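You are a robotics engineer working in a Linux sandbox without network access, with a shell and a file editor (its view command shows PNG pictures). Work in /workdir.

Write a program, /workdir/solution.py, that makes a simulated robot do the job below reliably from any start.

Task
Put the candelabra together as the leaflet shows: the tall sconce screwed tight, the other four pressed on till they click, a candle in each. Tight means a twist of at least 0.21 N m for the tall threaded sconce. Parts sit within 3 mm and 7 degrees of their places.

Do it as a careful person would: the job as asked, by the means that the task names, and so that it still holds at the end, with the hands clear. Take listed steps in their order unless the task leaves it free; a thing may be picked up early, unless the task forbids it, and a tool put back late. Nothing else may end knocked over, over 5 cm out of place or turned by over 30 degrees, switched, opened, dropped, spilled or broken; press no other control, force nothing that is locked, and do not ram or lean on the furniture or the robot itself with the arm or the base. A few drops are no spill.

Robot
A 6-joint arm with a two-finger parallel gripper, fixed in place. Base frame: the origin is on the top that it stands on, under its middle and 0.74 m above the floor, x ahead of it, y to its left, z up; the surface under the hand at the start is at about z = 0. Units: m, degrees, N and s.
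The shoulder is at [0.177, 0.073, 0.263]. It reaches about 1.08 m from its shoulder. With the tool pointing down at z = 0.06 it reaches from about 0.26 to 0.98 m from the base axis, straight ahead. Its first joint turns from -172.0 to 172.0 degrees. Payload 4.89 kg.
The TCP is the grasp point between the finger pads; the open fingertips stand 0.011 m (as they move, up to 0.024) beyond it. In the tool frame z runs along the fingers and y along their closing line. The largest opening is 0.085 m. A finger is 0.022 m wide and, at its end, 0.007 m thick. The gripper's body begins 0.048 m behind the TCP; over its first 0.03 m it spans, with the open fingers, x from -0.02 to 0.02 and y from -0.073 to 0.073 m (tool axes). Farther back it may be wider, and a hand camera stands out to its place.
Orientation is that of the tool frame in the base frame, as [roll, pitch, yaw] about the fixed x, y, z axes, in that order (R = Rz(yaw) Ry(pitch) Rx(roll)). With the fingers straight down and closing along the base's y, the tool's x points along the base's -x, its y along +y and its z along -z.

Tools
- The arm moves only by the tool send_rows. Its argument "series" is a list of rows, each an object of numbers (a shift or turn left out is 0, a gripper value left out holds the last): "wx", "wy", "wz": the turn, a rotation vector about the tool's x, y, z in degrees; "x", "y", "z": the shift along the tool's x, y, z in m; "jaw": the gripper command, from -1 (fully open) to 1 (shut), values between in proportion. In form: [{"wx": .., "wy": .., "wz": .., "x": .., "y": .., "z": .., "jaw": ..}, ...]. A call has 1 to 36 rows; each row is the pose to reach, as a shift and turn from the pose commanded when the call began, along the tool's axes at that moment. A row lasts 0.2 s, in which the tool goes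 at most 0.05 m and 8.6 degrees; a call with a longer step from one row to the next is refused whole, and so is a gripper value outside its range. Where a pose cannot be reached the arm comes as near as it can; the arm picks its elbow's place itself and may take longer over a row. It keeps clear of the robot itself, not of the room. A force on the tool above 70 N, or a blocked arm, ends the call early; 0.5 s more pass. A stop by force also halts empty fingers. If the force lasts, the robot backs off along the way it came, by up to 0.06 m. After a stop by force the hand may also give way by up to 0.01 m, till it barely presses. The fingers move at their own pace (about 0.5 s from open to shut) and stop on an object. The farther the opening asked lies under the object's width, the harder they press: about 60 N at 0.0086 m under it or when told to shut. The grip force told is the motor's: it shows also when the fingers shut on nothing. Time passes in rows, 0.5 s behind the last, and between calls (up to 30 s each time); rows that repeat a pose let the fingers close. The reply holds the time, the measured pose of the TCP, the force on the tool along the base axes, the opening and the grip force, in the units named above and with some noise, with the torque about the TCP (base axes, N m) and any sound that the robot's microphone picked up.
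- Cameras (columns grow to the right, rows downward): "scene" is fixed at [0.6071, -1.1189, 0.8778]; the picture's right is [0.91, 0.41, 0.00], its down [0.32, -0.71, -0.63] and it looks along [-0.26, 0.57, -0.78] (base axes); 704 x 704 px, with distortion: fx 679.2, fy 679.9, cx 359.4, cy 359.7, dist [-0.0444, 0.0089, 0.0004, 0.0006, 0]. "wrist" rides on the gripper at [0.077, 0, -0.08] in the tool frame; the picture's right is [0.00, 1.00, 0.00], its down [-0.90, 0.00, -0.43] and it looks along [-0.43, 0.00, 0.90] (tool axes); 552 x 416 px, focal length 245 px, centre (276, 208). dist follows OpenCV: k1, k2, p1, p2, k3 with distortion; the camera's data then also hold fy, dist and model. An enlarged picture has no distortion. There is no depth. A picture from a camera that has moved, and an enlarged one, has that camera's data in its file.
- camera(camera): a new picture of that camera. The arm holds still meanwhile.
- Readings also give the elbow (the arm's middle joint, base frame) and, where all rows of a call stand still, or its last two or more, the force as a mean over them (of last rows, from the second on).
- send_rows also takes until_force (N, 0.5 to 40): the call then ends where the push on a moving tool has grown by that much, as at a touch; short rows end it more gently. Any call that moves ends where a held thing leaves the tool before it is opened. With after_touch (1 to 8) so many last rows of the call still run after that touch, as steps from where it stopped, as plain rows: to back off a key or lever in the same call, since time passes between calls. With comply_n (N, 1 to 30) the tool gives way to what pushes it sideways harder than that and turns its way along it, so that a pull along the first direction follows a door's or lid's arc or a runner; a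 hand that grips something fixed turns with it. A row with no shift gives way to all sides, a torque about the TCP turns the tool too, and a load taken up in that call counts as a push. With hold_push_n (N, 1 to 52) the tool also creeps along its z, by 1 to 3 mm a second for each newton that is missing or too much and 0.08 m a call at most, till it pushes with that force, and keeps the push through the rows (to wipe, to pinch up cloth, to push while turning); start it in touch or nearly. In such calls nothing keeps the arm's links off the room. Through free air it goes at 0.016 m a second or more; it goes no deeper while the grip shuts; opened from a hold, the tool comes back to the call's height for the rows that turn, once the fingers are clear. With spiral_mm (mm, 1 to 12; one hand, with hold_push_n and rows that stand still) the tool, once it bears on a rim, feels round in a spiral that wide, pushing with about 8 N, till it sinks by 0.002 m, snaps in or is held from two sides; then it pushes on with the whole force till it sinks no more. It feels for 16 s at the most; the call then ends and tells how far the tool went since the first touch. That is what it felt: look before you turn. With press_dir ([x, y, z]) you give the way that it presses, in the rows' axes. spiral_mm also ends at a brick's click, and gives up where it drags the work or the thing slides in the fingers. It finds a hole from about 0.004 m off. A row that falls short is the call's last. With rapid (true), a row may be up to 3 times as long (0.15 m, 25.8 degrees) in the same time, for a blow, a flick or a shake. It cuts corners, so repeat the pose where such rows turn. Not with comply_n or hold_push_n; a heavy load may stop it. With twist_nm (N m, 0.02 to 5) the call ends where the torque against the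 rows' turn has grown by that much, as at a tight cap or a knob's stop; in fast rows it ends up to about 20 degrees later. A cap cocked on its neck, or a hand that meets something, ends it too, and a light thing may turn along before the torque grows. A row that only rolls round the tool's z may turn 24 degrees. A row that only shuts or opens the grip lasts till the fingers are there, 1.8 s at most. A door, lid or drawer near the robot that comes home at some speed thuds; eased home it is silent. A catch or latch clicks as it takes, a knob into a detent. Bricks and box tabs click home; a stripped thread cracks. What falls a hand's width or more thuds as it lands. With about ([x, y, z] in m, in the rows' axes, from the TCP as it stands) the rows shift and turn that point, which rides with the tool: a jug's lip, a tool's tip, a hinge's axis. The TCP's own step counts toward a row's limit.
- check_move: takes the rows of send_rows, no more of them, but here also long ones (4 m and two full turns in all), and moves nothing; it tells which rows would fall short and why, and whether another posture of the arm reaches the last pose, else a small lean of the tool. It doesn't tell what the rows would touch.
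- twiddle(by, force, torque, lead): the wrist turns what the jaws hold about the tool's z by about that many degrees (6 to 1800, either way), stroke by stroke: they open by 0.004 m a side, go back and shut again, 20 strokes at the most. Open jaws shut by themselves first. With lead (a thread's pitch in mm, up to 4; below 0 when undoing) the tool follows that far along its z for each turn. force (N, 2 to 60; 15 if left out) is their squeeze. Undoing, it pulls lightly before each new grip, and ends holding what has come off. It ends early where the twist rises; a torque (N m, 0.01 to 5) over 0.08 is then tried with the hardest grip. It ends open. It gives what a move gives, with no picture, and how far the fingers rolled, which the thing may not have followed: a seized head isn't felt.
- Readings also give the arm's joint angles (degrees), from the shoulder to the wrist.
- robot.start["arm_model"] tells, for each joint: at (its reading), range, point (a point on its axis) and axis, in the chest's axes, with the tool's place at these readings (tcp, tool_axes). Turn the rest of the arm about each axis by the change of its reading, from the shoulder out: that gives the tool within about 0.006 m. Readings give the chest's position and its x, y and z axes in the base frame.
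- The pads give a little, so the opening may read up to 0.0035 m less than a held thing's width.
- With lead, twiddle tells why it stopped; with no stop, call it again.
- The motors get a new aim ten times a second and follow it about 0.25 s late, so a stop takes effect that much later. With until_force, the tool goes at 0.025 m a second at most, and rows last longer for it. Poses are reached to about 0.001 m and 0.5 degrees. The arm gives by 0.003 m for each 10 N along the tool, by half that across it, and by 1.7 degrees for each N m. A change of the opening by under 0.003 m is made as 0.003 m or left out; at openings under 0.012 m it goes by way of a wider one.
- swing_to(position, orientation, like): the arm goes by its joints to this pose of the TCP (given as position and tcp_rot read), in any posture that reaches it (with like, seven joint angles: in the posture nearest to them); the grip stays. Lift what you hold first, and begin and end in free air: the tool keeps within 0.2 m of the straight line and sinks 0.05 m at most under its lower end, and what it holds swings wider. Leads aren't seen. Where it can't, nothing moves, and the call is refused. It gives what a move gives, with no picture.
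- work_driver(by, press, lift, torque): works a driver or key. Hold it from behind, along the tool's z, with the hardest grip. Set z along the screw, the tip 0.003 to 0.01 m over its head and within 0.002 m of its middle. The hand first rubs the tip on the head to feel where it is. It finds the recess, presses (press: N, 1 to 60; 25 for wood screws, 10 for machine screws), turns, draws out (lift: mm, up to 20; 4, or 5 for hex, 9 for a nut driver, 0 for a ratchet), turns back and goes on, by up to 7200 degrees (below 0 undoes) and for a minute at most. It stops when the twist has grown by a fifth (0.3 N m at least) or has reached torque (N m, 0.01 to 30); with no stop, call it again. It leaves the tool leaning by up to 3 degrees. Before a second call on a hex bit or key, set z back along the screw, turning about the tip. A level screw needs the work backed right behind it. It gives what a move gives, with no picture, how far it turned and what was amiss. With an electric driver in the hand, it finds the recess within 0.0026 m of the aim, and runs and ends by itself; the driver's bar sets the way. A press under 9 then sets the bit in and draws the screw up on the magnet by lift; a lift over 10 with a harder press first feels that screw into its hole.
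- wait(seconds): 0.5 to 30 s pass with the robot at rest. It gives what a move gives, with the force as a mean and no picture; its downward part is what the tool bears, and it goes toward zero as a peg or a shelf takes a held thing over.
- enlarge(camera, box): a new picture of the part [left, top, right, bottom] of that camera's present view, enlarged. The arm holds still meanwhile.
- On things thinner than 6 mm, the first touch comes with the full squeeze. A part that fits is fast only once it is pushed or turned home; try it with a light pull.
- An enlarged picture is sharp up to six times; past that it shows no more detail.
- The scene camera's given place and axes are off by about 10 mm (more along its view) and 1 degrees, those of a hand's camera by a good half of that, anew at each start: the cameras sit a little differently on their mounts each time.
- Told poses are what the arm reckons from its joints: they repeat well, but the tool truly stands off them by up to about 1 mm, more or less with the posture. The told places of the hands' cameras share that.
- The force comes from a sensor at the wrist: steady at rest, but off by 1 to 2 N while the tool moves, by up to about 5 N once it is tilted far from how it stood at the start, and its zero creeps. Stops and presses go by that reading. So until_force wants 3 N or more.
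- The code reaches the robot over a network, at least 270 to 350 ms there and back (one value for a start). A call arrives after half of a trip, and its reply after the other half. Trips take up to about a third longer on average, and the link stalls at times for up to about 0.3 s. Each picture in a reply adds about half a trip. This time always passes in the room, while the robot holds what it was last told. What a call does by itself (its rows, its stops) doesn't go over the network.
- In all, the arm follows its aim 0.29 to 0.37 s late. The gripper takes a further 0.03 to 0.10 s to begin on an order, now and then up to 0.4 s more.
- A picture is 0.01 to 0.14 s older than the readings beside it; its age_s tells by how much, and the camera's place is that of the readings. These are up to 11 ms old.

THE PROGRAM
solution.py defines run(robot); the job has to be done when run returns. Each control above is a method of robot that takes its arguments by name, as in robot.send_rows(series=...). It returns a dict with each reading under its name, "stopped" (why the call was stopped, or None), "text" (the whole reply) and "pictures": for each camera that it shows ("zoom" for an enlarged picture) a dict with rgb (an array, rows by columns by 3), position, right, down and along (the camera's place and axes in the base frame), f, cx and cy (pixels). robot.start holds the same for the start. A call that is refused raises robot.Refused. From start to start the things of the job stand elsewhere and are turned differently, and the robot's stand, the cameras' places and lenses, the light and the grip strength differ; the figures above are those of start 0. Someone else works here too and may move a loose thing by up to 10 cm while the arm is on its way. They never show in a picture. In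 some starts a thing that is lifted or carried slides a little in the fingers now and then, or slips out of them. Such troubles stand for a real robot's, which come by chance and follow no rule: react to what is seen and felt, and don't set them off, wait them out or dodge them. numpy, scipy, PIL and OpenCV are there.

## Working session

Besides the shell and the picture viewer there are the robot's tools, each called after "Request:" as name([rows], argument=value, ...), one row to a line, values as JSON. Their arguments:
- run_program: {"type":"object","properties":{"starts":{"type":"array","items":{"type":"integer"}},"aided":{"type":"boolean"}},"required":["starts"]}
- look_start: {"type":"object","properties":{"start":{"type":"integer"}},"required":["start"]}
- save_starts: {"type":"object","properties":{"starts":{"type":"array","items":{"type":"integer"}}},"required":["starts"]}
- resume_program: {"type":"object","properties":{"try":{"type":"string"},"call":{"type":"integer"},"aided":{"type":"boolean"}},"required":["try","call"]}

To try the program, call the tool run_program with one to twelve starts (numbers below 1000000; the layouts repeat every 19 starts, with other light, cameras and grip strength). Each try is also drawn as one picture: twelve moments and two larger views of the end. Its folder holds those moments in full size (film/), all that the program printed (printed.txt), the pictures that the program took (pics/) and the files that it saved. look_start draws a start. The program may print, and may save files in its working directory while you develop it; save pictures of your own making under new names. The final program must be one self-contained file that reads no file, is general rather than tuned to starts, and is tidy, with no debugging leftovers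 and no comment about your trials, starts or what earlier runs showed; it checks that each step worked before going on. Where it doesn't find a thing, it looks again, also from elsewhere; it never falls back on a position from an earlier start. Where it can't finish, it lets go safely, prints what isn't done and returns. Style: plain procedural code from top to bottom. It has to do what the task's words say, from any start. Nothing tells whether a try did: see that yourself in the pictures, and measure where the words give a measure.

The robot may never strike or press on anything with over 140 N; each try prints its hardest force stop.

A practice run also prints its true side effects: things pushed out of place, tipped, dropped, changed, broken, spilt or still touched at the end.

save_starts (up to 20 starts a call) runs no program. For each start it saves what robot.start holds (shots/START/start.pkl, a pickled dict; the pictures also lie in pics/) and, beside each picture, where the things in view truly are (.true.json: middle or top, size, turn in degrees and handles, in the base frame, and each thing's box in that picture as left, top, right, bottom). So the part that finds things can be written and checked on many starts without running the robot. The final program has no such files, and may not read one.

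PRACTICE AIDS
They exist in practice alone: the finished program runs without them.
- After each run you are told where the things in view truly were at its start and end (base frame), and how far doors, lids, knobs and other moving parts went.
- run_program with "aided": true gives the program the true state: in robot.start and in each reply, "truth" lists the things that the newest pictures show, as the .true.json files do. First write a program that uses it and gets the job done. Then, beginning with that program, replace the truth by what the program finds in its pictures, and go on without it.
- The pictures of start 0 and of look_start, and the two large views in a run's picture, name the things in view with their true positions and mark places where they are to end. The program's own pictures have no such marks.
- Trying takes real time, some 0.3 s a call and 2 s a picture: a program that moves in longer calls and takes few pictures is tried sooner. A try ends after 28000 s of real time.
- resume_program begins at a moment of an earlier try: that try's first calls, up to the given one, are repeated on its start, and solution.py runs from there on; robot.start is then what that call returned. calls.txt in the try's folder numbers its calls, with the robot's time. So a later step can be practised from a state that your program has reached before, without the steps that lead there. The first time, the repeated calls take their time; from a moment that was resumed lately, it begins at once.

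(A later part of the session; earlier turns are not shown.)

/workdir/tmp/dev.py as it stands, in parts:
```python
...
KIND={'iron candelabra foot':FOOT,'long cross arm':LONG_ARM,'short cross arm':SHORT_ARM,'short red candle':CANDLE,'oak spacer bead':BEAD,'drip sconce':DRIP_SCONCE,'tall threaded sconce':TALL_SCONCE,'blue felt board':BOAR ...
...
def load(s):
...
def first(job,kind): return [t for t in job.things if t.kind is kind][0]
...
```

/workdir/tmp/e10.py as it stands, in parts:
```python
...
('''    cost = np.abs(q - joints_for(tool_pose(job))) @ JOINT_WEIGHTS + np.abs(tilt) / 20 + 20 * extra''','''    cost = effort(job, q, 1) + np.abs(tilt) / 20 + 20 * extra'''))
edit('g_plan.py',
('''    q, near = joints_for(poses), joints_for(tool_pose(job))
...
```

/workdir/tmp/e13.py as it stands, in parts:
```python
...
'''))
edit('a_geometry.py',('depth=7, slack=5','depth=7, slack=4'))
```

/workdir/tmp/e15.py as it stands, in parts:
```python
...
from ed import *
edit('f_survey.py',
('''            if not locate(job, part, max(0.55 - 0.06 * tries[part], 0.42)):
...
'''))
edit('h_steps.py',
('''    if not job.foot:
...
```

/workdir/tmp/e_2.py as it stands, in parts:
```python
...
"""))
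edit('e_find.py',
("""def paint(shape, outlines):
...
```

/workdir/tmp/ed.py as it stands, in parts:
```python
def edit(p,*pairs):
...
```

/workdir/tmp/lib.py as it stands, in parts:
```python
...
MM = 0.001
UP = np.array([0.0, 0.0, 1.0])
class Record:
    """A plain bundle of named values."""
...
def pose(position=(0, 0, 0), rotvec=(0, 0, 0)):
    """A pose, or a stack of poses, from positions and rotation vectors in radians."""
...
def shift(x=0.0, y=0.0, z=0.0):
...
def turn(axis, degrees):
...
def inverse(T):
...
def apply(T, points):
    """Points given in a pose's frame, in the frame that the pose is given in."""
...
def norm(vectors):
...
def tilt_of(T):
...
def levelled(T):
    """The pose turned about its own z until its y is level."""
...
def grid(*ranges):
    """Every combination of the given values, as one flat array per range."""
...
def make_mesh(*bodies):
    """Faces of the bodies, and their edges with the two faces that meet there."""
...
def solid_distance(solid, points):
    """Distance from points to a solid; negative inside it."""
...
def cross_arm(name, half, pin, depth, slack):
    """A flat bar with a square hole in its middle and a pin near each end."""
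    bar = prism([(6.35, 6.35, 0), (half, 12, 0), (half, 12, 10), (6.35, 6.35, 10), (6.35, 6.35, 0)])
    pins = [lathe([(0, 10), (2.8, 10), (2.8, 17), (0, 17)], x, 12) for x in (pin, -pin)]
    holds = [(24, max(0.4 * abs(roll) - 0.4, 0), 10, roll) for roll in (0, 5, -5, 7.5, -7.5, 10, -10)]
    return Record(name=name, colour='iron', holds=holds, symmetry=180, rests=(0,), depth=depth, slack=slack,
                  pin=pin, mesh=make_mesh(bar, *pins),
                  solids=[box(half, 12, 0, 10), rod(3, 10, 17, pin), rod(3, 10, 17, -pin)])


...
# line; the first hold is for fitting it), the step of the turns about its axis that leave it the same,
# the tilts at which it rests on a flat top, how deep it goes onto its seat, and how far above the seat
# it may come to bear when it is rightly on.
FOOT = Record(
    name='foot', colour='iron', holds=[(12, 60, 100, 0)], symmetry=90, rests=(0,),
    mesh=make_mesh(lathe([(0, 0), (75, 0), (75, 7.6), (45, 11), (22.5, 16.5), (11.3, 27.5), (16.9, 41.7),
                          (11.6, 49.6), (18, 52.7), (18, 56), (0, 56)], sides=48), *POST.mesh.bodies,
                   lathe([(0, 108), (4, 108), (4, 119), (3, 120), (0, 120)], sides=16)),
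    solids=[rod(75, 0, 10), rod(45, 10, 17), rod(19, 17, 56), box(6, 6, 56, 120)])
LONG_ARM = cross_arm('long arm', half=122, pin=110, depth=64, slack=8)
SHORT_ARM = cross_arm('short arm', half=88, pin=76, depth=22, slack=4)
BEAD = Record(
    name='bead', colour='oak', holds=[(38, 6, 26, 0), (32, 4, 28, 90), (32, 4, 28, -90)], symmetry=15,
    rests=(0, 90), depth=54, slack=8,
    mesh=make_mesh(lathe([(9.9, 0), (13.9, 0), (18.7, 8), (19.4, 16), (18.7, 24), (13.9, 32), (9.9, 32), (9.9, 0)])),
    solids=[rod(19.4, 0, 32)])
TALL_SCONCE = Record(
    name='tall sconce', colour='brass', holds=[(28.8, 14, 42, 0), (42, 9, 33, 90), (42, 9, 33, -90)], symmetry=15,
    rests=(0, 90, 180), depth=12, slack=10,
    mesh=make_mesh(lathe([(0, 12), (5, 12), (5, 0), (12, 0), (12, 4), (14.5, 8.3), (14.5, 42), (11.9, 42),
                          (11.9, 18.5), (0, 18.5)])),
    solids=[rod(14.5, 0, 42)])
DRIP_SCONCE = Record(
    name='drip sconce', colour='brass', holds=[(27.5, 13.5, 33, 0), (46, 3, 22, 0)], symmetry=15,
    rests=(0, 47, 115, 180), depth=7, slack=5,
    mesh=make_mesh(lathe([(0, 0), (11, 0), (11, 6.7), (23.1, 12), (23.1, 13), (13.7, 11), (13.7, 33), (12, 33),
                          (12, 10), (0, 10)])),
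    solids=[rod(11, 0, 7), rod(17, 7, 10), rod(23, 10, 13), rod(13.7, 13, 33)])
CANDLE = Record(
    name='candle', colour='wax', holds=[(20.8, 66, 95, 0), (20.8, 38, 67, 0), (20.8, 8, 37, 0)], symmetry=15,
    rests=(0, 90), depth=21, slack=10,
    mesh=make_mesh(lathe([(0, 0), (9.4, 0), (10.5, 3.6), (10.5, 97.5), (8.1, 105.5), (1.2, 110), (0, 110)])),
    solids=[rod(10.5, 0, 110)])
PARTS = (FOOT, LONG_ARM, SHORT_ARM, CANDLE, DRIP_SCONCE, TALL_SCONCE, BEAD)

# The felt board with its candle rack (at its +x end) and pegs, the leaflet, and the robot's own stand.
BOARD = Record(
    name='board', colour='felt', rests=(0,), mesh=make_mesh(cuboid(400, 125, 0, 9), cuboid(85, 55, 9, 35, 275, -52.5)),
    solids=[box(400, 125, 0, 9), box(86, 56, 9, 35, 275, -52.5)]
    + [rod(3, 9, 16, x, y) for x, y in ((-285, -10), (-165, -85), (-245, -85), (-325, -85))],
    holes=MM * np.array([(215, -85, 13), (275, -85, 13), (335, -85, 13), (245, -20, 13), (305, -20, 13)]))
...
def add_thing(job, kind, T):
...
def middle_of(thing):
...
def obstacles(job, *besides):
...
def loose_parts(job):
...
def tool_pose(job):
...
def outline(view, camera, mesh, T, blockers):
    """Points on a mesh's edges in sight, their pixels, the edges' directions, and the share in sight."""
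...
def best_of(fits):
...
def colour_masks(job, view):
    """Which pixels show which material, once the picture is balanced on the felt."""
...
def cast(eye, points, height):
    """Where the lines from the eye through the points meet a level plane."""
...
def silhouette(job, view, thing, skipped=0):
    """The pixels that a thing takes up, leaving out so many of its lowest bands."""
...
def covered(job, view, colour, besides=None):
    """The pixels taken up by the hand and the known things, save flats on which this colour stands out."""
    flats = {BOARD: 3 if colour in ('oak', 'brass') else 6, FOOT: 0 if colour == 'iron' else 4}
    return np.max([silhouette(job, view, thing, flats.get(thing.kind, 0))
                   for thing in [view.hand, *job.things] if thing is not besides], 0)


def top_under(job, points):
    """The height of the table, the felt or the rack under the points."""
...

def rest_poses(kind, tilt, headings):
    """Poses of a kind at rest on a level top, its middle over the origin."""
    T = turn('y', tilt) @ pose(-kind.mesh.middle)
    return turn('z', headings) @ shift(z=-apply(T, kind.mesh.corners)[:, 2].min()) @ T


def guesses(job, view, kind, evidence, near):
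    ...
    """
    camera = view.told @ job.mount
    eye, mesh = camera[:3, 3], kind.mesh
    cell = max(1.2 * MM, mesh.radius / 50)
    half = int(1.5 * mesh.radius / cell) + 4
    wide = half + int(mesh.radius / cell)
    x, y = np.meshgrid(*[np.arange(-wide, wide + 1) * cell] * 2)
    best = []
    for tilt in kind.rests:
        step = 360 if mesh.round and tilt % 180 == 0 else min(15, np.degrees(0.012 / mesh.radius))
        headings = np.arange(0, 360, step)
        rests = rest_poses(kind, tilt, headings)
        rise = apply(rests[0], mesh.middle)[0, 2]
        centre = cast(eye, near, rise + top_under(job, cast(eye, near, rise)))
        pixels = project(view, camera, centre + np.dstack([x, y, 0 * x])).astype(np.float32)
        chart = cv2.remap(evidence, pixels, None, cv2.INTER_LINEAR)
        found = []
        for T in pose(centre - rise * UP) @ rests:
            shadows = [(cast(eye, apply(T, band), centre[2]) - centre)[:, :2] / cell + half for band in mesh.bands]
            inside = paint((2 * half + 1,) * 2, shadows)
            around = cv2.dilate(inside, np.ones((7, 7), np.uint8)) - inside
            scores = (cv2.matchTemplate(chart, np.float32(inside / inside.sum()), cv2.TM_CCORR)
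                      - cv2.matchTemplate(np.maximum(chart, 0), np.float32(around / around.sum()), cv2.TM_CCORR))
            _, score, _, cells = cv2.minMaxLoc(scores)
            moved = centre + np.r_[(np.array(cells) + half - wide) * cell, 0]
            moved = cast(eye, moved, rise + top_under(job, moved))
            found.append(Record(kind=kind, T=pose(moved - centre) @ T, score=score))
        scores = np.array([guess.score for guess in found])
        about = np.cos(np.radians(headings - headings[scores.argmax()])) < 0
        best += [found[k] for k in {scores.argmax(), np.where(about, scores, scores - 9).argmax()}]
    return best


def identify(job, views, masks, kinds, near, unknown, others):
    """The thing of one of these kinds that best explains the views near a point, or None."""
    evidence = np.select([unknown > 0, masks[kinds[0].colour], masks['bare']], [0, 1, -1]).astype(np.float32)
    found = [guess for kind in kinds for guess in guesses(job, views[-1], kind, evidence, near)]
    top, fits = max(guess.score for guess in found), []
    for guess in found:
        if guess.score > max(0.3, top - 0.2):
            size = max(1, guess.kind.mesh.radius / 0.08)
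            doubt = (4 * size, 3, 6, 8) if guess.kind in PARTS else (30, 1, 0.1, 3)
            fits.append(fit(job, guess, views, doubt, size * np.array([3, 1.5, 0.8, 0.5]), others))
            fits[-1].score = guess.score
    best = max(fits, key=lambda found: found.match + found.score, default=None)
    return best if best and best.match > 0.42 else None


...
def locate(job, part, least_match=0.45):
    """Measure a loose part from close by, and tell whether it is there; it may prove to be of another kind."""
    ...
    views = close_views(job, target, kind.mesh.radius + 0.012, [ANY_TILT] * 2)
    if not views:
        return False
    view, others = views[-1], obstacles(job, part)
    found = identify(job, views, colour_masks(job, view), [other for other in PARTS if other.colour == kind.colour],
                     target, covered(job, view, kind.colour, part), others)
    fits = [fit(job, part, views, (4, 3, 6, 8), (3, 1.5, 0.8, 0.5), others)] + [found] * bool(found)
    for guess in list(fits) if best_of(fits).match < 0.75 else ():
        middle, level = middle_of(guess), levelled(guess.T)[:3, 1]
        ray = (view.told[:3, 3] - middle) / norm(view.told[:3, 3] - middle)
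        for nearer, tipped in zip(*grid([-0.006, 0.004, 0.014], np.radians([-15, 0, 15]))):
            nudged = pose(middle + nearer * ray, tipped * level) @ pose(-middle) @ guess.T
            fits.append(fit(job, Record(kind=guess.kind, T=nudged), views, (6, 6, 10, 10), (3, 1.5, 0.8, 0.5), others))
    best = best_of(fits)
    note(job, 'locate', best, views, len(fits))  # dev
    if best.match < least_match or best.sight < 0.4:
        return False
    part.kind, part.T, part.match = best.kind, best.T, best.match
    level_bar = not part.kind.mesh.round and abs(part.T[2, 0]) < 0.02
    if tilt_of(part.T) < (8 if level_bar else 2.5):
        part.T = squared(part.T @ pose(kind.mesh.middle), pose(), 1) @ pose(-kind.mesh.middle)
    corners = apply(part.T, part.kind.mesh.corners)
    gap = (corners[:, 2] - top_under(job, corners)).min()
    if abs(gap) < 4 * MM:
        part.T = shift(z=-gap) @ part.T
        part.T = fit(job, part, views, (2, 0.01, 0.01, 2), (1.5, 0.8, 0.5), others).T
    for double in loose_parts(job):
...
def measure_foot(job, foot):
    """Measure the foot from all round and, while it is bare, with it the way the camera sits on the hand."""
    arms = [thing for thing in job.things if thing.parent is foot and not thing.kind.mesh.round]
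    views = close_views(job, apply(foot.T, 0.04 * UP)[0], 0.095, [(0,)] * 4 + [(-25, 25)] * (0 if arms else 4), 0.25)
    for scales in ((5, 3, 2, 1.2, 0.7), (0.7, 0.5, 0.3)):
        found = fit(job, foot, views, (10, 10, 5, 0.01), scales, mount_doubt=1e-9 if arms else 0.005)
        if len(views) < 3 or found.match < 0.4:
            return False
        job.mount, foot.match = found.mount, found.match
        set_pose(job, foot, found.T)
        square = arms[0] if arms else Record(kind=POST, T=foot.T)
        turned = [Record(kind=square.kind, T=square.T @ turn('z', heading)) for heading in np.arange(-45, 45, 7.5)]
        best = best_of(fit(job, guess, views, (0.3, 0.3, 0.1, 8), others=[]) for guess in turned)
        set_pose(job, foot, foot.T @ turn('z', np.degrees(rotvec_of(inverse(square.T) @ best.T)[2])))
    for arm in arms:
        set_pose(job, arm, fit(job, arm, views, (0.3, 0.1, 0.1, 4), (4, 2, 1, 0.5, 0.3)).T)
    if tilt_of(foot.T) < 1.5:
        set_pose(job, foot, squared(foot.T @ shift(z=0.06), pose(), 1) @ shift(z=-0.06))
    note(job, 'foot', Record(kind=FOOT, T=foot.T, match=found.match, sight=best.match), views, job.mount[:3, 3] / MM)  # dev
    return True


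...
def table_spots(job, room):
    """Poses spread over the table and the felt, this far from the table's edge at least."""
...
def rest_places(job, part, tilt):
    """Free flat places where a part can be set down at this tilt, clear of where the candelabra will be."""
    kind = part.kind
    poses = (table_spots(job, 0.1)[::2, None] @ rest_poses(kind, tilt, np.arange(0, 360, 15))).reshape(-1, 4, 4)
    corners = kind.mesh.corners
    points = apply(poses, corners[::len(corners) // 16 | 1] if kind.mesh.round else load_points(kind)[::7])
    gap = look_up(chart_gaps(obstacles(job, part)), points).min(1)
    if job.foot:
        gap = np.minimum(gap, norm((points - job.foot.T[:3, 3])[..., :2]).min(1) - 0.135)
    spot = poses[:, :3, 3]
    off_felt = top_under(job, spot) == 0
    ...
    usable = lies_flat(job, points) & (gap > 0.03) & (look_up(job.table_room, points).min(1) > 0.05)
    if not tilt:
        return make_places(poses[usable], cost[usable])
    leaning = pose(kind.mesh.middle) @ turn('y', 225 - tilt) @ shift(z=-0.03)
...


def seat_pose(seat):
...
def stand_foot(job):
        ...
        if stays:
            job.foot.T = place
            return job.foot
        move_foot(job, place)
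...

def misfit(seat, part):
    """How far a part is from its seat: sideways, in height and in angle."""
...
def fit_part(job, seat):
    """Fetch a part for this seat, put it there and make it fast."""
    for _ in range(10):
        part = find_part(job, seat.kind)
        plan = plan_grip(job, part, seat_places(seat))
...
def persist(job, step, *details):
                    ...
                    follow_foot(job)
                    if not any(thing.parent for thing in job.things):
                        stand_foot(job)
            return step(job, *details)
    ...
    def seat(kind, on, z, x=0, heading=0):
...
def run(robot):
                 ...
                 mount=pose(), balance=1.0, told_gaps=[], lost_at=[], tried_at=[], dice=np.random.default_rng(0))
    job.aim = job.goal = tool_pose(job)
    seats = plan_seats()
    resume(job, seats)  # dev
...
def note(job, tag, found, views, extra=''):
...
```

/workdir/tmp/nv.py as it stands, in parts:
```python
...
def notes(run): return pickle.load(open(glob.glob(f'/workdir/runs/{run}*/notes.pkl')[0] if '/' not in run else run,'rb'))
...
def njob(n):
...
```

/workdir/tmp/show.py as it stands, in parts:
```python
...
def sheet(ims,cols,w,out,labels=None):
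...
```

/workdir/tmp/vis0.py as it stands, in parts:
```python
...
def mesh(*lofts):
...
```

```bash
cd /workdir; sed -n '/^# 14 /,/^# 16 /p' runs/046_start82/trace.txt | cut -c1-190 | head -24; cat tmp/dev.py | head -60
```

```text
# 14 [130] 318s rested long arm at [ 626.8 -436.3   10.6] tilt 10.3 yaw 107.7 m0.00 s0.00 -3.7 err [2.8 0.7 2.6] ttilt 145 tyaw 108.0
 131  321.9 send n1  jaw0.25 -> p[ 639.4 -472.8  198. ] r[-179.9    0.2  -19.9] f[-1.3  0.3 -1.4] t[0.02, -0.18, -0.02] w32.0 g0  
 132  327.1 send n21   -> p[ 611.  -441.6  103.5] r[169.9  -0.2 107.8] f[-0.8  1.  -0.3] t[-0.11, -0.13, -0.03] w32.0 g0  
# 15 [133] 327s second long arm at [ 625.6 -437.5   10.6] tilt 10.3 yaw -72.2 m0.71 s0.87 [-1.3 -1.1 -0. ] err [ 1.6 -0.5  2.6] ttilt 145 tyaw 108.0
 134  329.0 send n3   -> p[ 610.1 -442.9  103.4] r[170.   -0.2 107.7] f[-1.8  0.9 -0.6] t[-0.11, -0.28, -0.06] w32.0 g0  
 135  333.3 send n17 {'until_force': 6}  -> p[ 622.3 -438.8   30.1] r[170.   -0.2 107.7] f[-1.1  0.5  0.2] t[-0.06, -0.16, -0.02] w32.0 g0  
 136  334.6 send n1  jaw1.00 -> p[ 622.1 -438.9   32. ] r[169.7   0.  107.7] f[-1.6  0.5  3. ] t[-0.01, -0.18, -0.07] w10.1 g53  
 137  336.3 send n1  jaw0.57 -> p[ 622.1 -439.    32. ] r[169.7   0.  107.7] f[-1.2  0.3 -1. ] t[-0.02, -0.24, -0.06] w18.3 g0  
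 138  340.6 send n17 {'until_force': 10}  -> p[ 609.1 -442.6  103.8] r[169.7   0.  107.7] f[-1.7  0.6 -1.1] t[-0.05, -0.25, -0.07] w18.3 g0  
 139  343.9 send n12   -> p[ 488.8 -419.   461.4] r[179.9   0.  100.3] f[-0.6 -0.1 -0.4] t[0.01, -0.08, -0.02] w18.3 g0  
 141  347.2 send n9   -> p[ 497.4 -487.7  201.2] r[-179.8    0.    80. ] f[-1.  -0.7 -0.2] t[0.11, -0.17, -0.02] w18.3 g0  
 143  351.6 send n15   -> p[ 498.7 -479.3  201. ] r[-180.     0.   170.1] f[-0.6 -0.7 -0.9] t[0.11, -0.09, -0.02] w18.3 g0  
 144  355.4 send n15   -> p[ 501.2 -471.7  201.3] r[ 179.8    0.1 -100.1] f[-1.4  0.1 -1.8] t[-0.02, -0.2, 0.0] w18.3 g0  
 146  359.6 send n14   -> p[ 507.4 -479.5  201.2] r[-180.    0.  180.] f[-1.3 -0.4 -0.8] t[0.05, -0.19, -0.02] w18.3 g0  
 148  364.0 send n15   -> p[ 499.5 -479.9  201.4] r[-179.8    0.1   90. ] f[-1.  -0.1 -1.4] t[0.04, -0.14, -0.02] w18.3 g0  
 149  367.9 send n15   -> p[ 491.3 -479.7  201.4] r[-180.     0.    -0.1] f[-1.3  0.3 -1.2] t[-0.03, -0.19, -0.01] w18.3 g0  
 151  371.0 send n9   -> p[ 546.1 -440.   189.8] r[-179.8   25.    39.9] f[-2.5 -1.9 -2.3] t[0.15, -0.22, 0.02] w18.3 g0  
 153  375.2 send n14   -> p[ 545.6 -518.6  189.6] r[-179.9   25.   -40. ] f[-1.2  0.4 -1.6] t[-0.01, -0.07, -0.05] w18.3 g0  
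 155  381.8 send n26   -> p[ 469.  -427.4  190.1] r[-179.9   25.1  120.1] f[-0.8 -1.5 -0.4] t[0.21, -0.15, 0.07] w18.3 g0  
 157  385.4 send n11   -> p[ 438.5 -480.   189.4] r[-179.8   25.  -179.8] f[-0.3  1.   0. ] t[-0.08, -0.04, -0.08] w18.3 g0  
# 16 [158] 385s foot foot at [ 499.8 -479.2   60.8] tilt 0.0 yaw 0.4 m0.70 s0.63 [  2.1   2.  -14.1] err [-0.2 -0.2  0.8] ttilt 0 tyaw -90.0
import sys,time,pickle,glob,json; sys.path.insert(0,'/workdir/tmp')
from lib import *
from show import sheet
np.set_printoptions(suppress=True,precision=2,linewidth=220)
KIND={'iron candelabra foot':FOOT,'long cross arm':LONG_ARM,'short cross arm':SHORT_ARM,'short red candle':CANDLE,'oak spacer bead':BEAD,'drip sconce':DRIP_SCONCE,'tall threaded sconce':TALL_SCONCE,'blue felt board':BOARD,'candelabra leaflet':LEAFLET}
def as_view(v):
    return Record(tag=v['tag'],c=v.get('c'),rgb=v['rgb'],told=v['told'],hand=Record(kind=hand_kind(v['width']),T=v['tool']),f=v['f'],centre=v['centre'],smooth=cv2.GaussianBlur(v['rgb'].astype(np.float32),(0,0),0.9))
def load(s):
    f=sorted(glob.glob(f'/workdir/runs/0[12][019]_start{s}/data.pkl'))[-1]; d=pickle.load(open(f,'rb'))
    views=[as_view(v) for v in d['views']]
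    ts=[]
    for grp in (d['truth'],d['tw'],d['tsc']):
        for t in (grp['things'] if isinstance(grp,dict) else grp):
            if not any(u['name']==t['name'] and norm(np.subtract(u['centre'],t['centre']))<0.005 for u in ts): ts.append(t)
    things=[Record(kind=STAND,T=pose())]
    for t in ts:
        k=KIND[t['name']]; R=turn('z',t['yaw'])
        if k is TALL_SCONCE: R=R@turn('y',90)
        T=pose(t['centre'])@R@pose(-k.mesh.middle)
        if k is CANDLE: T[2,3]=0.013
        if k is BOARD: T[2,3]=0
        things.append(Record(kind=k,T=T,truth=t))
    if not any(t.kind is BOARD for t in things): things.append(Record(kind=BOARD,T=d['B'],truth=None))
    L={9:(0.013,-0.56,90),11:(-0.081,-0.49,92),14:(0.017,-0.489,88),13:(-0.005,-0.434,87),5:(-0.085,-0.483,92),6:(0.037,-0.507,95),15:(0.425,0.399,47)}
    if not any(t.kind is LEAFLET for t in things):
        if s in L: things.append(Record(kind=LEAFLET,T=shift(*L[s][:2])@turn('z',L[s][2]),truth=None))
        else: pass
    for t in things: t.parent=None
    return Record(things=things,mount=pose(),balance=1.0,held=None,foot=None,lost_at=[],tried_at=[],shunned=[],dice=np.random.default_rng(0),views=views,scene=d['scene'])
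def draw(job,view,things,scale=1,mount=None,blockers=None):
    im=cv2.resize(view.rgb,None,fx=scale,fy=scale,interpolation=cv2.INTER_CUBIC)
    for t in things:
        _,uv,_,_=outline(view,view.told@(job.mount if mount is None else mount),t.kind.mesh,t.T,[o for o in things if o is not t] if blockers is None else blockers)
        for u in (uv+0.5)*scale-0.5: cv2.circle(im,(int(u[0]*16),int(u[1]*16)),12,(0,255,0),-1,cv2.LINE_AA,4)
    return im
def first(job,kind): return [t for t in job.things if t.kind is kind][0]
def yaw_of(T): return np.degrees(np.arctan2(T[1,0],T[0,0]))

def loadcal(s):
    job=load(s); job.mount,first(job,FOOT).T=pickle.load(open('/workdir/tmp/mounts.pkl','rb'))[s]; first(job,TALL_SCONCE).T=pickle.load(open('/workdir/tmp/tall.pkl','rb'))[s]; return job
COL={'felt':(60,90,200),'iron':(255,0,255),'paper':(0,255,255),'brass':(255,255,0),'wax':(255,0,0),'oak':(255,128,0),'bare':(150,150,150)}
def maskim(job,v):
    im=np.zeros_like(v.rgb)
    for k,m in colour_masks(job,v).items():
        if k in COL: im[m]=COL[k]
    return im
def bal(job,s): job.balance=FELT/np.median(pickle.load(open('/workdir/tmp/cols.pkl','rb'))[s,'felt'],0)
```

View /workdir/runs/047_start96/film.png

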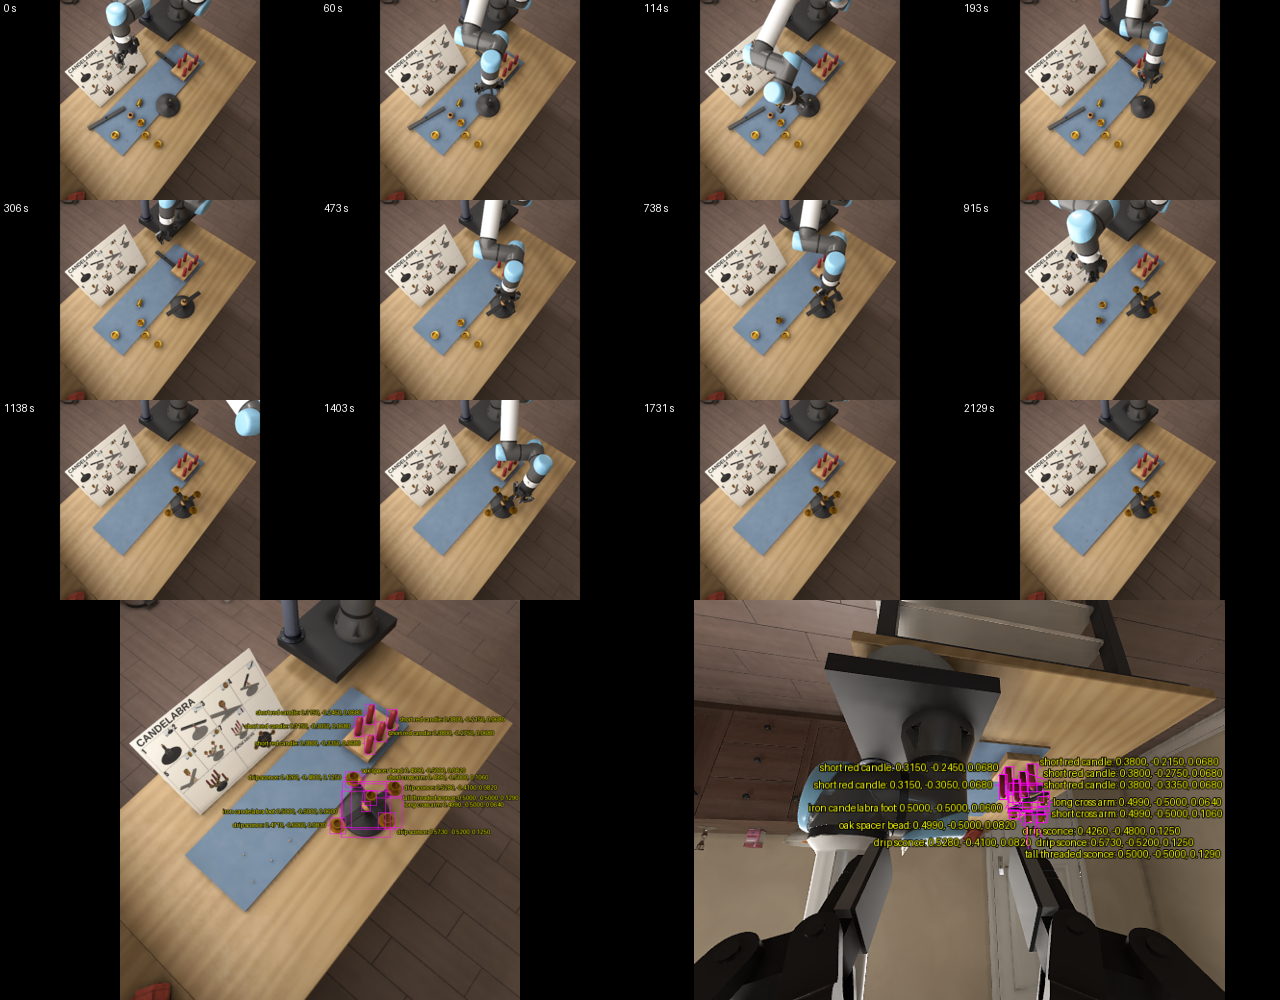

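```bash
cd /workdir; ls runs/047_start96 runs/047_start96/pics | head -20; ls runs/047_start96/pics | wc -l; head -5 runs/047_start96/calls.txt | cut -c1-300; grep -n -i -E "snap|click|thud|left|slip" runs/047_start96/calls.txt | cut -c1-260
```

```text
runs/047_start96:
calls.txt
film
film.png
pics
printed.txt
solution.py

runs/047_start96/pics:
000_scene.json
000_scene.png
000_wrist.json
000_wrist.png
004_zoom.json
004_zoom.png
007_zoom.json
007_zoom.png
009_zoom.json
009_zoom.png
012_zoom.json
600
1 2.1 s send_rows
2 6.0 s send_rows
3 6.4 s enlarge
4 11.1 s send_rows
5 11.4 s enlarge
```

```bash
cd /workdir; awk '$2>1000 && $2<1150' runs/047_start96/calls.txt | tr '\n' ';' | cut -c1-1500; echo; ls runs/047_start96/pics | grep png | tr '\n' ' ' | cut -c1-3000; cat tmp/show.py
```

```text
353 1000.2 s send_rows;354 1001.6 s send_rows;355 1006.0 s send_rows;356 1009.0 s send_rows;357 1011.9 s send_rows;358 1013.2 s send_rows;359 1017.7 s send_rows;360 1019.7 s send_rows;361 1020.0 s enlarge;362 1025.3 s send_rows;363 1025.6 s enlarge;364 1028.1 s send_rows;365 1029.8 s send_rows;366 1030.1 s enlarge;367 1034.7 s send_rows;368 1036.1 s send_rows;369 1040.5 s send_rows;370 1043.1 s send_rows;371 1046.4 s send_rows;372 1047.8 s send_rows;373 1052.2 s send_rows;374 1056.5 s send_rows;375 1056.8 s enlarge;376 1060.3 s send_rows;377 1060.6 s enlarge;378 1066.9 s send_rows;379 1067.2 s enlarge;380 1070.6 s send_rows;381 1070.9 s enlarge;382 1077.2 s send_rows;383 1077.5 s enlarge;384 1082.7 s send_rows;385 1083.0 s enlarge;386 1084.0 s enlarge;387 1088.3 s send_rows;388 1088.7 s enlarge;389 1091.8 s send_rows;390 1092.2 s enlarge;391 1095.7 s send_rows;392 1096.1 s enlarge;393 1100.7 s send_rows;394 1101.0 s enlarge;395 1105.1 s send_rows;396 1105.4 s enlarge;397 1111.7 s send_rows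;398 1112.1 s enlarge;399 1116.3 s send_rows;400 1116.6 s enlarge;401 1120.0 s send_rows;402 1120.3 s enlarge;403 1125.1 s send_rows;404 1125.4 s enlarge;405 1129.3 s send_rows;406 1129.6 s enlarge;407 1132.8 s send_rows;408 1133.1 s enlarge;409 1138.1 s send_rows;410 1138.4 s enlarge;411 1143.8 s send_rows;412 1144.1 s enlarge;

000_scene.png 000_wrist.png 004_zoom.png 007_zoom.png 009_zoom.png 012_zoom.png 014_zoom.png 017_zoom.png 019_zoom.png 022_zoom.png 024_zoom.png 027_zoom.png 030_zoom.png 033_zoom.png 038_zoom.png 042_zoom.png 045_zoom.png 048_zoom.png 050_zoom.png 055_zoom.png 061_zoom.png 073_zoom.png 076_zoom.png 080_zoom.png 084_zoom.png 086_zoom.png 088_zoom.png 092_zoom.png 095_zoom.png 097_zoom.png 099_zoom.png 103_zoom.png 112_zoom.png 113_zoom.png 121_zoom.png 126_zoom.png 128_zoom.png 131_zoom.png 138_zoom.png 139_zoom.png 147_zoom.png 150_zoom.png 153_zoom.png 156_zoom.png 165_zoom.png 166_zoom.png 173_zoom.png 176_zoom.png 178_zoom.png 182_zoom.png 193_zoom.png 195_zoom.png 198_zoom.png 206_zoom.png 207_zoom.png 229_zoom.png 231_zoom.png 235_zoom.png 237_zoom.png 240_zoom.png 242_zoom.png 246_zoom.png 249_zoom.png 255_zoom.png 256_zoom.png 267_zoom.png 269_zoom.png 271_zoom.png 274_zoom.png 282_zoom.png 284_zoom.png 287_zoom.png 289_zoom.png 292_zoom.png 295_zoom.png 296_zoom.png 298_zoom.png 300_zoom.png 303_zoom.png 309_zoom.png 310_zoom.png 324_zoom.png 326_zoom.png 328_zoom.png 332_zoom.png 341_zoom.png 343_zoom.png 346_zoom.png 356_zoom.png 358_zoom.png 361_zoom.png 363_zoom.png 366_zoom.png 369_zoom.png 370_zoom.png 372_zoom.png 374_zoom.png 377_zoom.png 383_zoom.png 384_zoom.png 396_zoom.png 398_zoom.png 400_zoom.png 404_zoom.png 415_zoom.png 417_zoom.png 420_zoom.png 429_zoom.png 431_zoom.png 433_zoom.png 435_zoom.png 438_zoom.png 440_zoom.png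 441_zoom.png 443_zoom.png 445_zoom.png 447_zoom.png 449_zoom.png 451_zoom.png 453_zoom.png 455_zoom.png 457_zoom.png 459_zoom.png 461_zoom.png 463_zoom.png 466_zoom.png 468_zoom.png 470_zoom.png 472_zoom.png 474_zoom.png 476_zoom.png 478_zoom.png 480_zoom.png 482_zoom.png 484_zoom.png 489_zoom.png 491_zoom.png 493_zoom.png 495_zoom.png 497_zoom.png 499_zoom.png 501_zoom.png 503_zoom.png 505_zoom.png 507_zoom.png 509_zoom.png 511_zoom.png 513_zoom.png 516_zoom.png 518_zoom.png 520_zoom.png 522_zoom.png 524_zoom.png 526_zoom.png 528_zoom.png 530_zoom.png 532_zoom.png 534_zoom.png 536_zoom.png 538_zoom.png 541_zoom.png 543_zoom.png 545_zoom.png 549_zoom.png 551_zoom.png 553_zoom.png 555_zoom.png 557_zoom.png 559_zoom.png 561_zoom.png 563_zoom.png 565_zoom.png 567_zoom.png 569_zoom.png 574_zoom.png 576_zoom.png 579_zoom.png 581_zoom.png 583_zoom.png 585_zoom.png 587_zoom.png 589_zoom.png 591_zoom.png 593_zoom.png 595_zoom.png 597_zoom.png 599_zoom.png 602_zoom.png 604_zoom.png 606_zoom.png 608_zoom.png 611_zoom.png 613_zoom.png 617_zoom.png 619_zoom.png 622_zoom.png 624_zoom.png 626_zoom.png 630_zoom.png 632_zoom.png 635_zoom.png 637_zoom.png 639_zoom.png 641_zoom.png 643_zoom.png 647_zoom.png 649_zoom.png 651_zoom.png 653_zoom.png 655_zoom.png 657_zoom.png 659_zoom.png 662_zoom.png 664_zoom.png 666_zoom.png 668_zoom.png 670_zoom.png 672_zoom.png 674_zoom.png 676_zoom.png 678_zoom.png 680_zoom.png 682_zoom.png 686_zoom.png 688_zoom.png 690_zoom.png 692_zoom.png 694_zoom.png 697_zoom.png 699_zoom.png 701_zoom
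import sys,pickle,numpy as np,cv2
from PIL import Image
def sheet(ims,cols,w,out,labels=None):
    rs=[cv2.resize(i,(w,int(round(i.shape[0]*w/i.shape[1]))),interpolation=cv2.INTER_AREA) for i in ims]; h=max(i.shape[0] for i in rs)
    o=np.zeros((h*((len(rs)+cols-1)//cols),w*cols,3),np.uint8)
    for k,i in enumerate(rs):
        i=np.ascontiguousarray(i)
        if labels: cv2.putText(i,str(labels[k]),(3,13),0,0.45,(255,255,0),1,cv2.LINE_AA)
        o[k//cols*h:k//cols*h+i.shape[0],k%cols*w:(k%cols+1)*w]=i
    Image.fromarray(o).save(out)
if __name__=='__main__':
    d=pickle.load(open(sys.argv[1],'rb')); sheet([v['rgb'] for v in d['views']],6,320,'tmp/g.png',[v['tag'] for v in d['views']])
```

```bash
cd /workdir; cat > tmp/pv.py <<'E'
"""sheet of a run's saved pictures: pv.py RUN cols width first last"""
import sys,glob,numpy as np
from PIL import Image
from show import sheet
fs=[f for f in sorted(glob.glob(f'/workdir/runs/{sys.argv[1]}/pics/*.png')) if int(sys.argv[4])<=int(f.split('/')[-1].split('_')[0])<=int(sys.argv[5])]
sheet([np.array(Image.open(f).convert('RGB')) for f in fs],int(sys.argv[2]),int(sys.argv[3]),'/workdir/tmp/g.png',[f.split('/')[-1] for f in fs])
E
python3 tmp/pv.py 047_start96 5 300 415 463; cat runs/047_start96/pics/438_zoom.json
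```

```text
{"position": [0.4659, -0.4434, 0.2801], "right": [0.8641, 0.5034, -0.0011], "down": [0.4553, -0.7804, 0.4285], "along": [0.2148, -0.3707, -0.9036], "f": 508.8, "cx": 287.4, "cy": 297.4, "age_s": 0.037}
```

View /workdir/tmp/g.png

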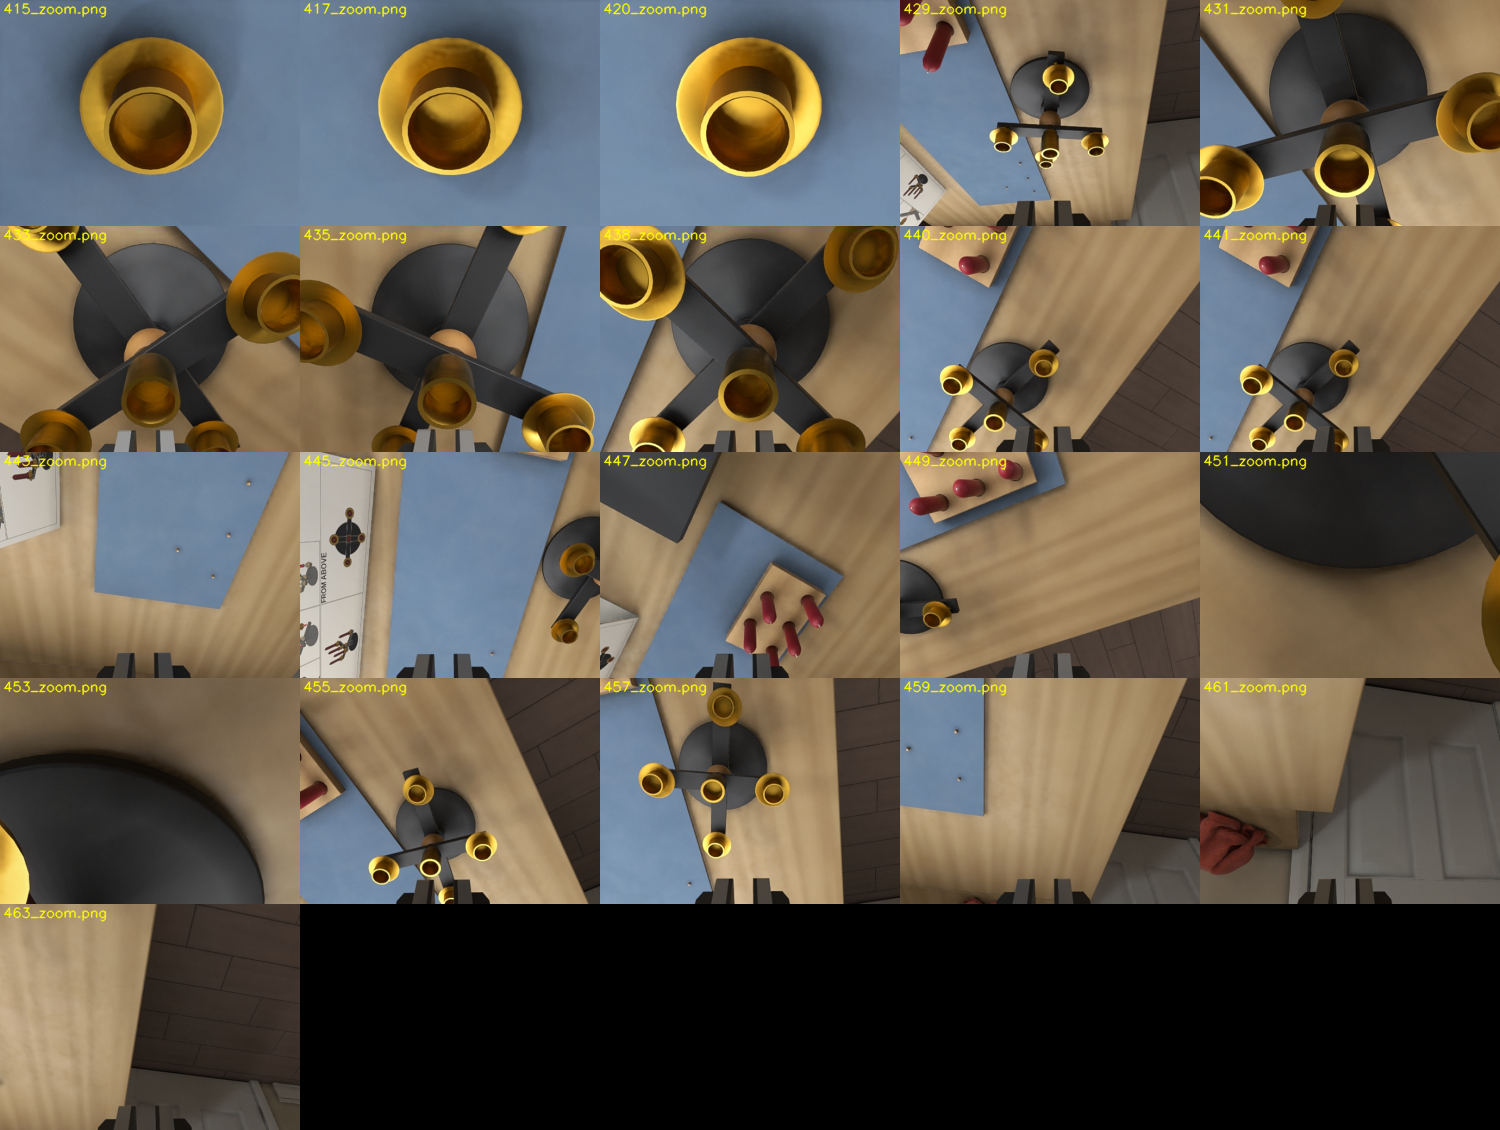

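```bash
cd /workdir; cp -r src bak/src_ctx4a; cat > tmp/e20.py <<'E'
from ed import *
edit('a_geometry.py',
('''    """A flat bar with a square hole in its middle and a pin near each end."""
''','''    """A flat bar with a square hole in its middle and a brass pin near each end."""
'''),
('''    return Record(name=name, colour='iron', holds=holds, symmetry=180, rests=(0,), depth=depth, slack=slack,
                  pin=pin, mesh=make_mesh(bar, *pins),
''','''    holds += [(10, -7, 17, 90), (10, -7, 17, -90), (25.4, -3, 13, 35), (25.4, -3, 13, -35)]
    return Record(name=name, colour='iron', holds=holds, symmetry=180, rests=(0, 90, 145, 180), depth=depth,
                  slack=slack, pin=pin, mesh=make_mesh(bar, *pins), pins=make_mesh(*pins),
'''),
('''# the tilts at which it rests on a flat top, how deep it goes onto its seat, and how far above the seat
# it may come to bear when it is rightly on.
''','''# the tilts at which it rests on a flat top (an arm rolls about its length), how deep it goes onto its seat,
# and how far above the seat it may come to bear when it is rightly on.
'''),
('''PARTS = (FOOT, LONG_ARM, SHORT_ARM, CANDLE, DRIP_SCONCE, TALL_SCONCE, BEAD)
''','''ARMS = (LONG_ARM, SHORT_ARM)
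PARTS = (FOOT, *ARMS, CANDLE, DRIP_SCONCE, TALL_SCONCE, BEAD)
'''))
edit('e_find.py',
('''    """The pixels taken up by the hand and the known things, save flats on which this colour stands out."""
    flats = {BOARD: 3 if colour in ('oak', 'brass') else 6, FOOT: 0 if colour == 'iron' else 4}
    return np.max([silhouette(job, view, thing, flats.get(thing.kind, 0))
''','''    """The pixels taken up by the hand and the known things, save their bands on which this colour stands out."""
    plain = {} if colour == 'iron' else {FOOT: 14, LONG_ARM: 4, SHORT_ARM: 4}
    plain[BOARD] = 3 if colour in ('oak', 'brass') else 6
    return np.max([silhouette(job, view, thing, plain.get(thing.kind, 0))
'''),
('''def rest_poses(kind, tilt, headings):
    """Poses of a kind at rest on a level top, its middle over the origin."""
    T = turn('y', tilt) @ pose(-kind.mesh.middle)
''','''def ledges(job, kind, eye, near):
    """The heights of the candelabra's tops on which a part in this line of sight may have landed."""
    heights, rise = set(), kind.mesh.middle[2]
    for thing in job.things:
        for solid in thing.kind.solids if kind is not FOOT and (thing.parent or thing is job.foot) else ():
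            top = thing.T[2, 3] + solid[2] + solid[5]
            spot = apply(inverse(thing.T), cast(eye, near, top + rise) - rise * UP)[0]
            if solid_distance(solid, spot) < kind.mesh.radius:
                heights.add(round(top, 2))
    return sorted(heights)


def rest_poses(kind, tilt, headings):
    """Poses of a kind at rest on a level top, its middle over the origin."""
    T = turn('x' if kind in ARMS else 'y', tilt) @ pose(-kind.mesh.middle)
'''),
('''    for tilt in kind.rests:
        step = 360 if mesh.round and tilt % 180 == 0 else min(15, np.degrees(0.012 / mesh.radius))
        headings = np.arange(0, 360, step)
''','''    for tilt, ledge in zip(*grid(kind.rests, [0, *ledges(job, kind, eye, near)])):
        step = 360 if mesh.round and tilt % 180 == 0 else min(15, np.degrees(0.012 / mesh.radius))
        headings = np.arange(0, 180 if kind in ARMS and tilt % 180 == 0 else 360, step)
'''),
('''rise + top_under(job, cast(eye, near, rise)))
''','''rise + max(ledge, top_under(job, cast(eye, near, rise))))
'''),
('''            moved = cast(eye, moved, rise + top_under(job, moved))
''','''            moved = cast(eye, moved, rise + max(ledge, top_under(job, moved)))
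'''),
('''def identify(job, views, masks, kinds, near, unknown, others):
''','''def merit(job, views, found, others):
    """How well a fit explains the views; an arm gains for brass where its pins should show, and loses for none."""
    votes = 0
    for view in views if found.kind in ARMS else ():
        _, pixels, _, share = outline(view, view.told @ job.mount, found.kind.pins, found.T, [found, *others])
        brass = cv2.dilate(np.uint8(colour_masks(job, view)['brass']), np.ones((7, 7)))
        votes += share * np.sum(2.0 * brass[tuple(np.int32(pixels.T[::-1]))] - 1) / max(len(pixels), 1)
    return found.match + 0.3 * votes / len(views)


def identify(job, views, masks, kinds, near, unknown, others):
'''),
('''key=lambda found: found.match + found.score, default=None)''','''key=lambda found: merit(job, views, found, others) + found.score, default=None)'''))
edit('f_survey.py',
('''        middle, level = middle_of(guess), levelled(guess.T)[:3, 1]
''','''        middle, level = middle_of(guess), levelled(guess.T @ turn('y', 90 * (guess.kind in ARMS)))[:3, 1]
'''),
('''    best = best_of(fits)
    note(job, 'locate\'''','''    best = max(fits, key=lambda found: merit(job, views, found, others))
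    note(job, 'locate\''''),
('''    level_bar = not part.kind.mesh.round and''','''    level_bar = part.kind in ARMS and'''),
('''thing.parent is foot and not thing.kind.mesh.round]''','''thing.parent is foot and thing.kind in ARMS]'''))
edit('g_plan.py',
('''    """Free flat places where a part can be set down at this tilt, clear of where the candelabra will be."""
    kind = part.kind
    poses = (table_spots(job, 0.1)[::2, None] @ rest_poses(kind, tilt, np.arange(0, 360, 15))).reshape(-1, 4, 4)
''','''    """Free flat places where a part can be set down at this tilt, clear of where the candelabra will be.

    An arm that is not pins up is let go nearer to that, just over the table, so that it tips into its next rest.
    """
    kind = part.kind
    tipped = kind in ARMS and tilt > 0
    rests = shift(z=0.008 * tipped) @ rest_poses(kind, tilt - 38 * tipped, np.arange(0, 360, 15))
    poses = (table_spots(job, 0.1)[::2, None] @ rests).reshape(-1, 4, 4)
'''),
('''    if not tilt:
        return make_places''','''    if tipped or not tilt:
        return make_places'''))
edit('h_steps.py',
('''            job.foot.T = place
            return job.foot''','''            job.foot.T = job.foot_place = place
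            return job.foot'''),
('''    """Fetch a part for this seat, put it there and make it fast."""
    for _ in range(10):
''','''    """Fetch a part for this seat, put it there and make it fast; after a mishap, look for it at the seat first."""
    if job.shunned and all(misfit(seat, part)[0] > 0.03 for part in loose_parts(job)):
        add_thing(job, seat.kind, seat_pose(seat))
    for _ in range(10):
'''),
('''                    if not any(thing.parent for thing in job.things):
''','''                    moved = norm((job.foot.T - job.foot_place)[:3, 3]) > 0.01
                    if moved and not any(thing.parent for thing in job.things):
'''),
('''    job.aim = job.goal = tool_pose(job)
''','''    job.aim = job.goal = job.foot_place = tool_pose(job)
'''))
E
cd tmp; python3 e20.py; cd ..; sh tmp/mk.sh
cat > tmp/r1.py <<'E'
"""replay the arm locate notes: r1.py glob"""
from nv import *
import lib,re
def replay(n):
    job=njob(n); job.foot=None
    foot=[t for t in job.things if t.kind is FOOT]
    if foot:
        job.foot=foot[0]
        for t in job.things:
            if t.kind in PARTS and t is not job.foot and t is not job.thing and t.T[2,3]>0.05 and norm((t.T-job.foot.T)[:2,3])<0.12: t.parent=job.foot
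    return job
if __name__=='__main__':
  for f in sorted(sum([glob.glob(f'/workdir/runs/{g}/notes.pkl') for g in sys.argv[2:]],[])):
    N=pickle.load(open(f,'rb'))
    for k,n in enumerate(N):
        if n['tag']!='locate' or not re.search(sys.argv[1],n['kind']): continue
        job=replay(n)
        if job.thing is None: continue
        ts=[t for t in (n['truth'] or []) if KIND.get(t['name']) is job.found.kind]
        t=min(ts,key=lambda t:norm(middle_of(job.found)-t['centre']),default=None)
        if t and norm(middle_of(job.found)-t['centre'])>0.06: continue
        lib.close_views=lambda *a,**k: job.views
        out=[]; lib.note=lambda job,tag,found,views,extra='': out.append((tag,found,extra))
        t0=time.time(); ok=lib.locate(job,job.thing); p=job.thing
        b=out[0][1]; me=lib.merit(job,job.views,b,obstacles(job,p))
        d=(middle_of(p)-(t['centre'] if t else middle_of(job.found)))/MM; tt=t['tilt'] if t else tilt_of(job.found.T)
        flag='' if ok and norm(d)<3.2 and abs(tilt_of(p.T)-tt)<5 else ' <<<<'
        if flag or me-b.match<0.2*(p.kind in ARMS): print(f.split('/')[-2],k,p.kind.name,ok,'tilt %.0f/%.0f'%(tilt_of(p.T),tt),d.round(1),'m%.2f pins %.2f n%s %.1fs'%(b.match,(me-b.match)/0.3,out[0][2],time.time()-t0),flag,flush=True)
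        else: print('.',end='',flush=True)
E
timeout 550 python3 tmp/r1.py ' arm' '046_*' > tmp/o1.txt 2>&1 & timeout 550 python3 tmp/r1.py ' arm' '044_*' '043_*' > tmp/o2.txt 2>&1; wait; cat tmp/o1.txt; echo; cat tmp/o2.txt
```

```text
.....................046_start77 35 short arm True tilt 175/177 [0.5 0.7 0.5] m0.72 pins 0.00 n20 14.2s 
046_start77 38 short arm True tilt 179/180 [ 0.6  0.4 -0.4] m0.89 pins 0.00 n2 3.2s 
.........046_start82 21 long arm True tilt 52/90 [ 3.   1.7 12.3] m0.48 pins -0.43 n10 4.0s  <<<<
..........046_start84 31 short arm False tilt 9/154 [-16.    0.6 -28.3] m0.37 pins -0.54 n10 16.8s  <<<<
046_start84 32 short arm False tilt 8/154 [  7.5  -7.5 -29.2] m0.49 pins 0.00 n10 20.4s  <<<<
046_start84 33 short arm False tilt 10/154 [-13.3   3.4 -28.1] m0.37 pins -0.52 n10 16.8s  <<<<
046_start84 34 short arm False tilt 11/154 [  7.6  -7.6 -29.1] m0.61 pins 0.00 n10 20.0s  <<<<
046_start84 38 short arm False tilt 12/154 [  3.7  -4.5 -26. ] m0.40 pins -0.49 n10 19.7s  <<<<
046_start84 39 short arm False tilt 9/154 [-12.7   7.  -29. ] m0.37 pins -0.51 n10 16.5s  <<<<
046_start84 40 short arm False tilt 5/154 [  7.1  -7.6 -29.2] m0.61 pins 0.00 n10 19.4s  <<<<
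046_start84 44 short arm False tilt 12/154 [  2.5  -6.2 -23.7] m0.44 pins 0.00 n20 19.9s  <<<<
046_start84 48 short arm True tilt 160/154 [-1.9 -0.9 -3.7] m0.73 pins 0.00 n20 20.5s  <<<<
046_start84 74 short arm True tilt 178/180 [ 0.5 -0.4 -0.3] m0.83 pins 0.00 n2 2.7s 
.046_start87 11 long arm True tilt 0/2 [0.8 0.9 3.5] m0.78 pins 1.00 n2 13.9s  <<<<
...
.............................................044_start88 6 long arm True tilt 0/6 [-0.  -0.  -1.7] m0.73 pins 1.00 n20 6.0s  <<<<
...................
```

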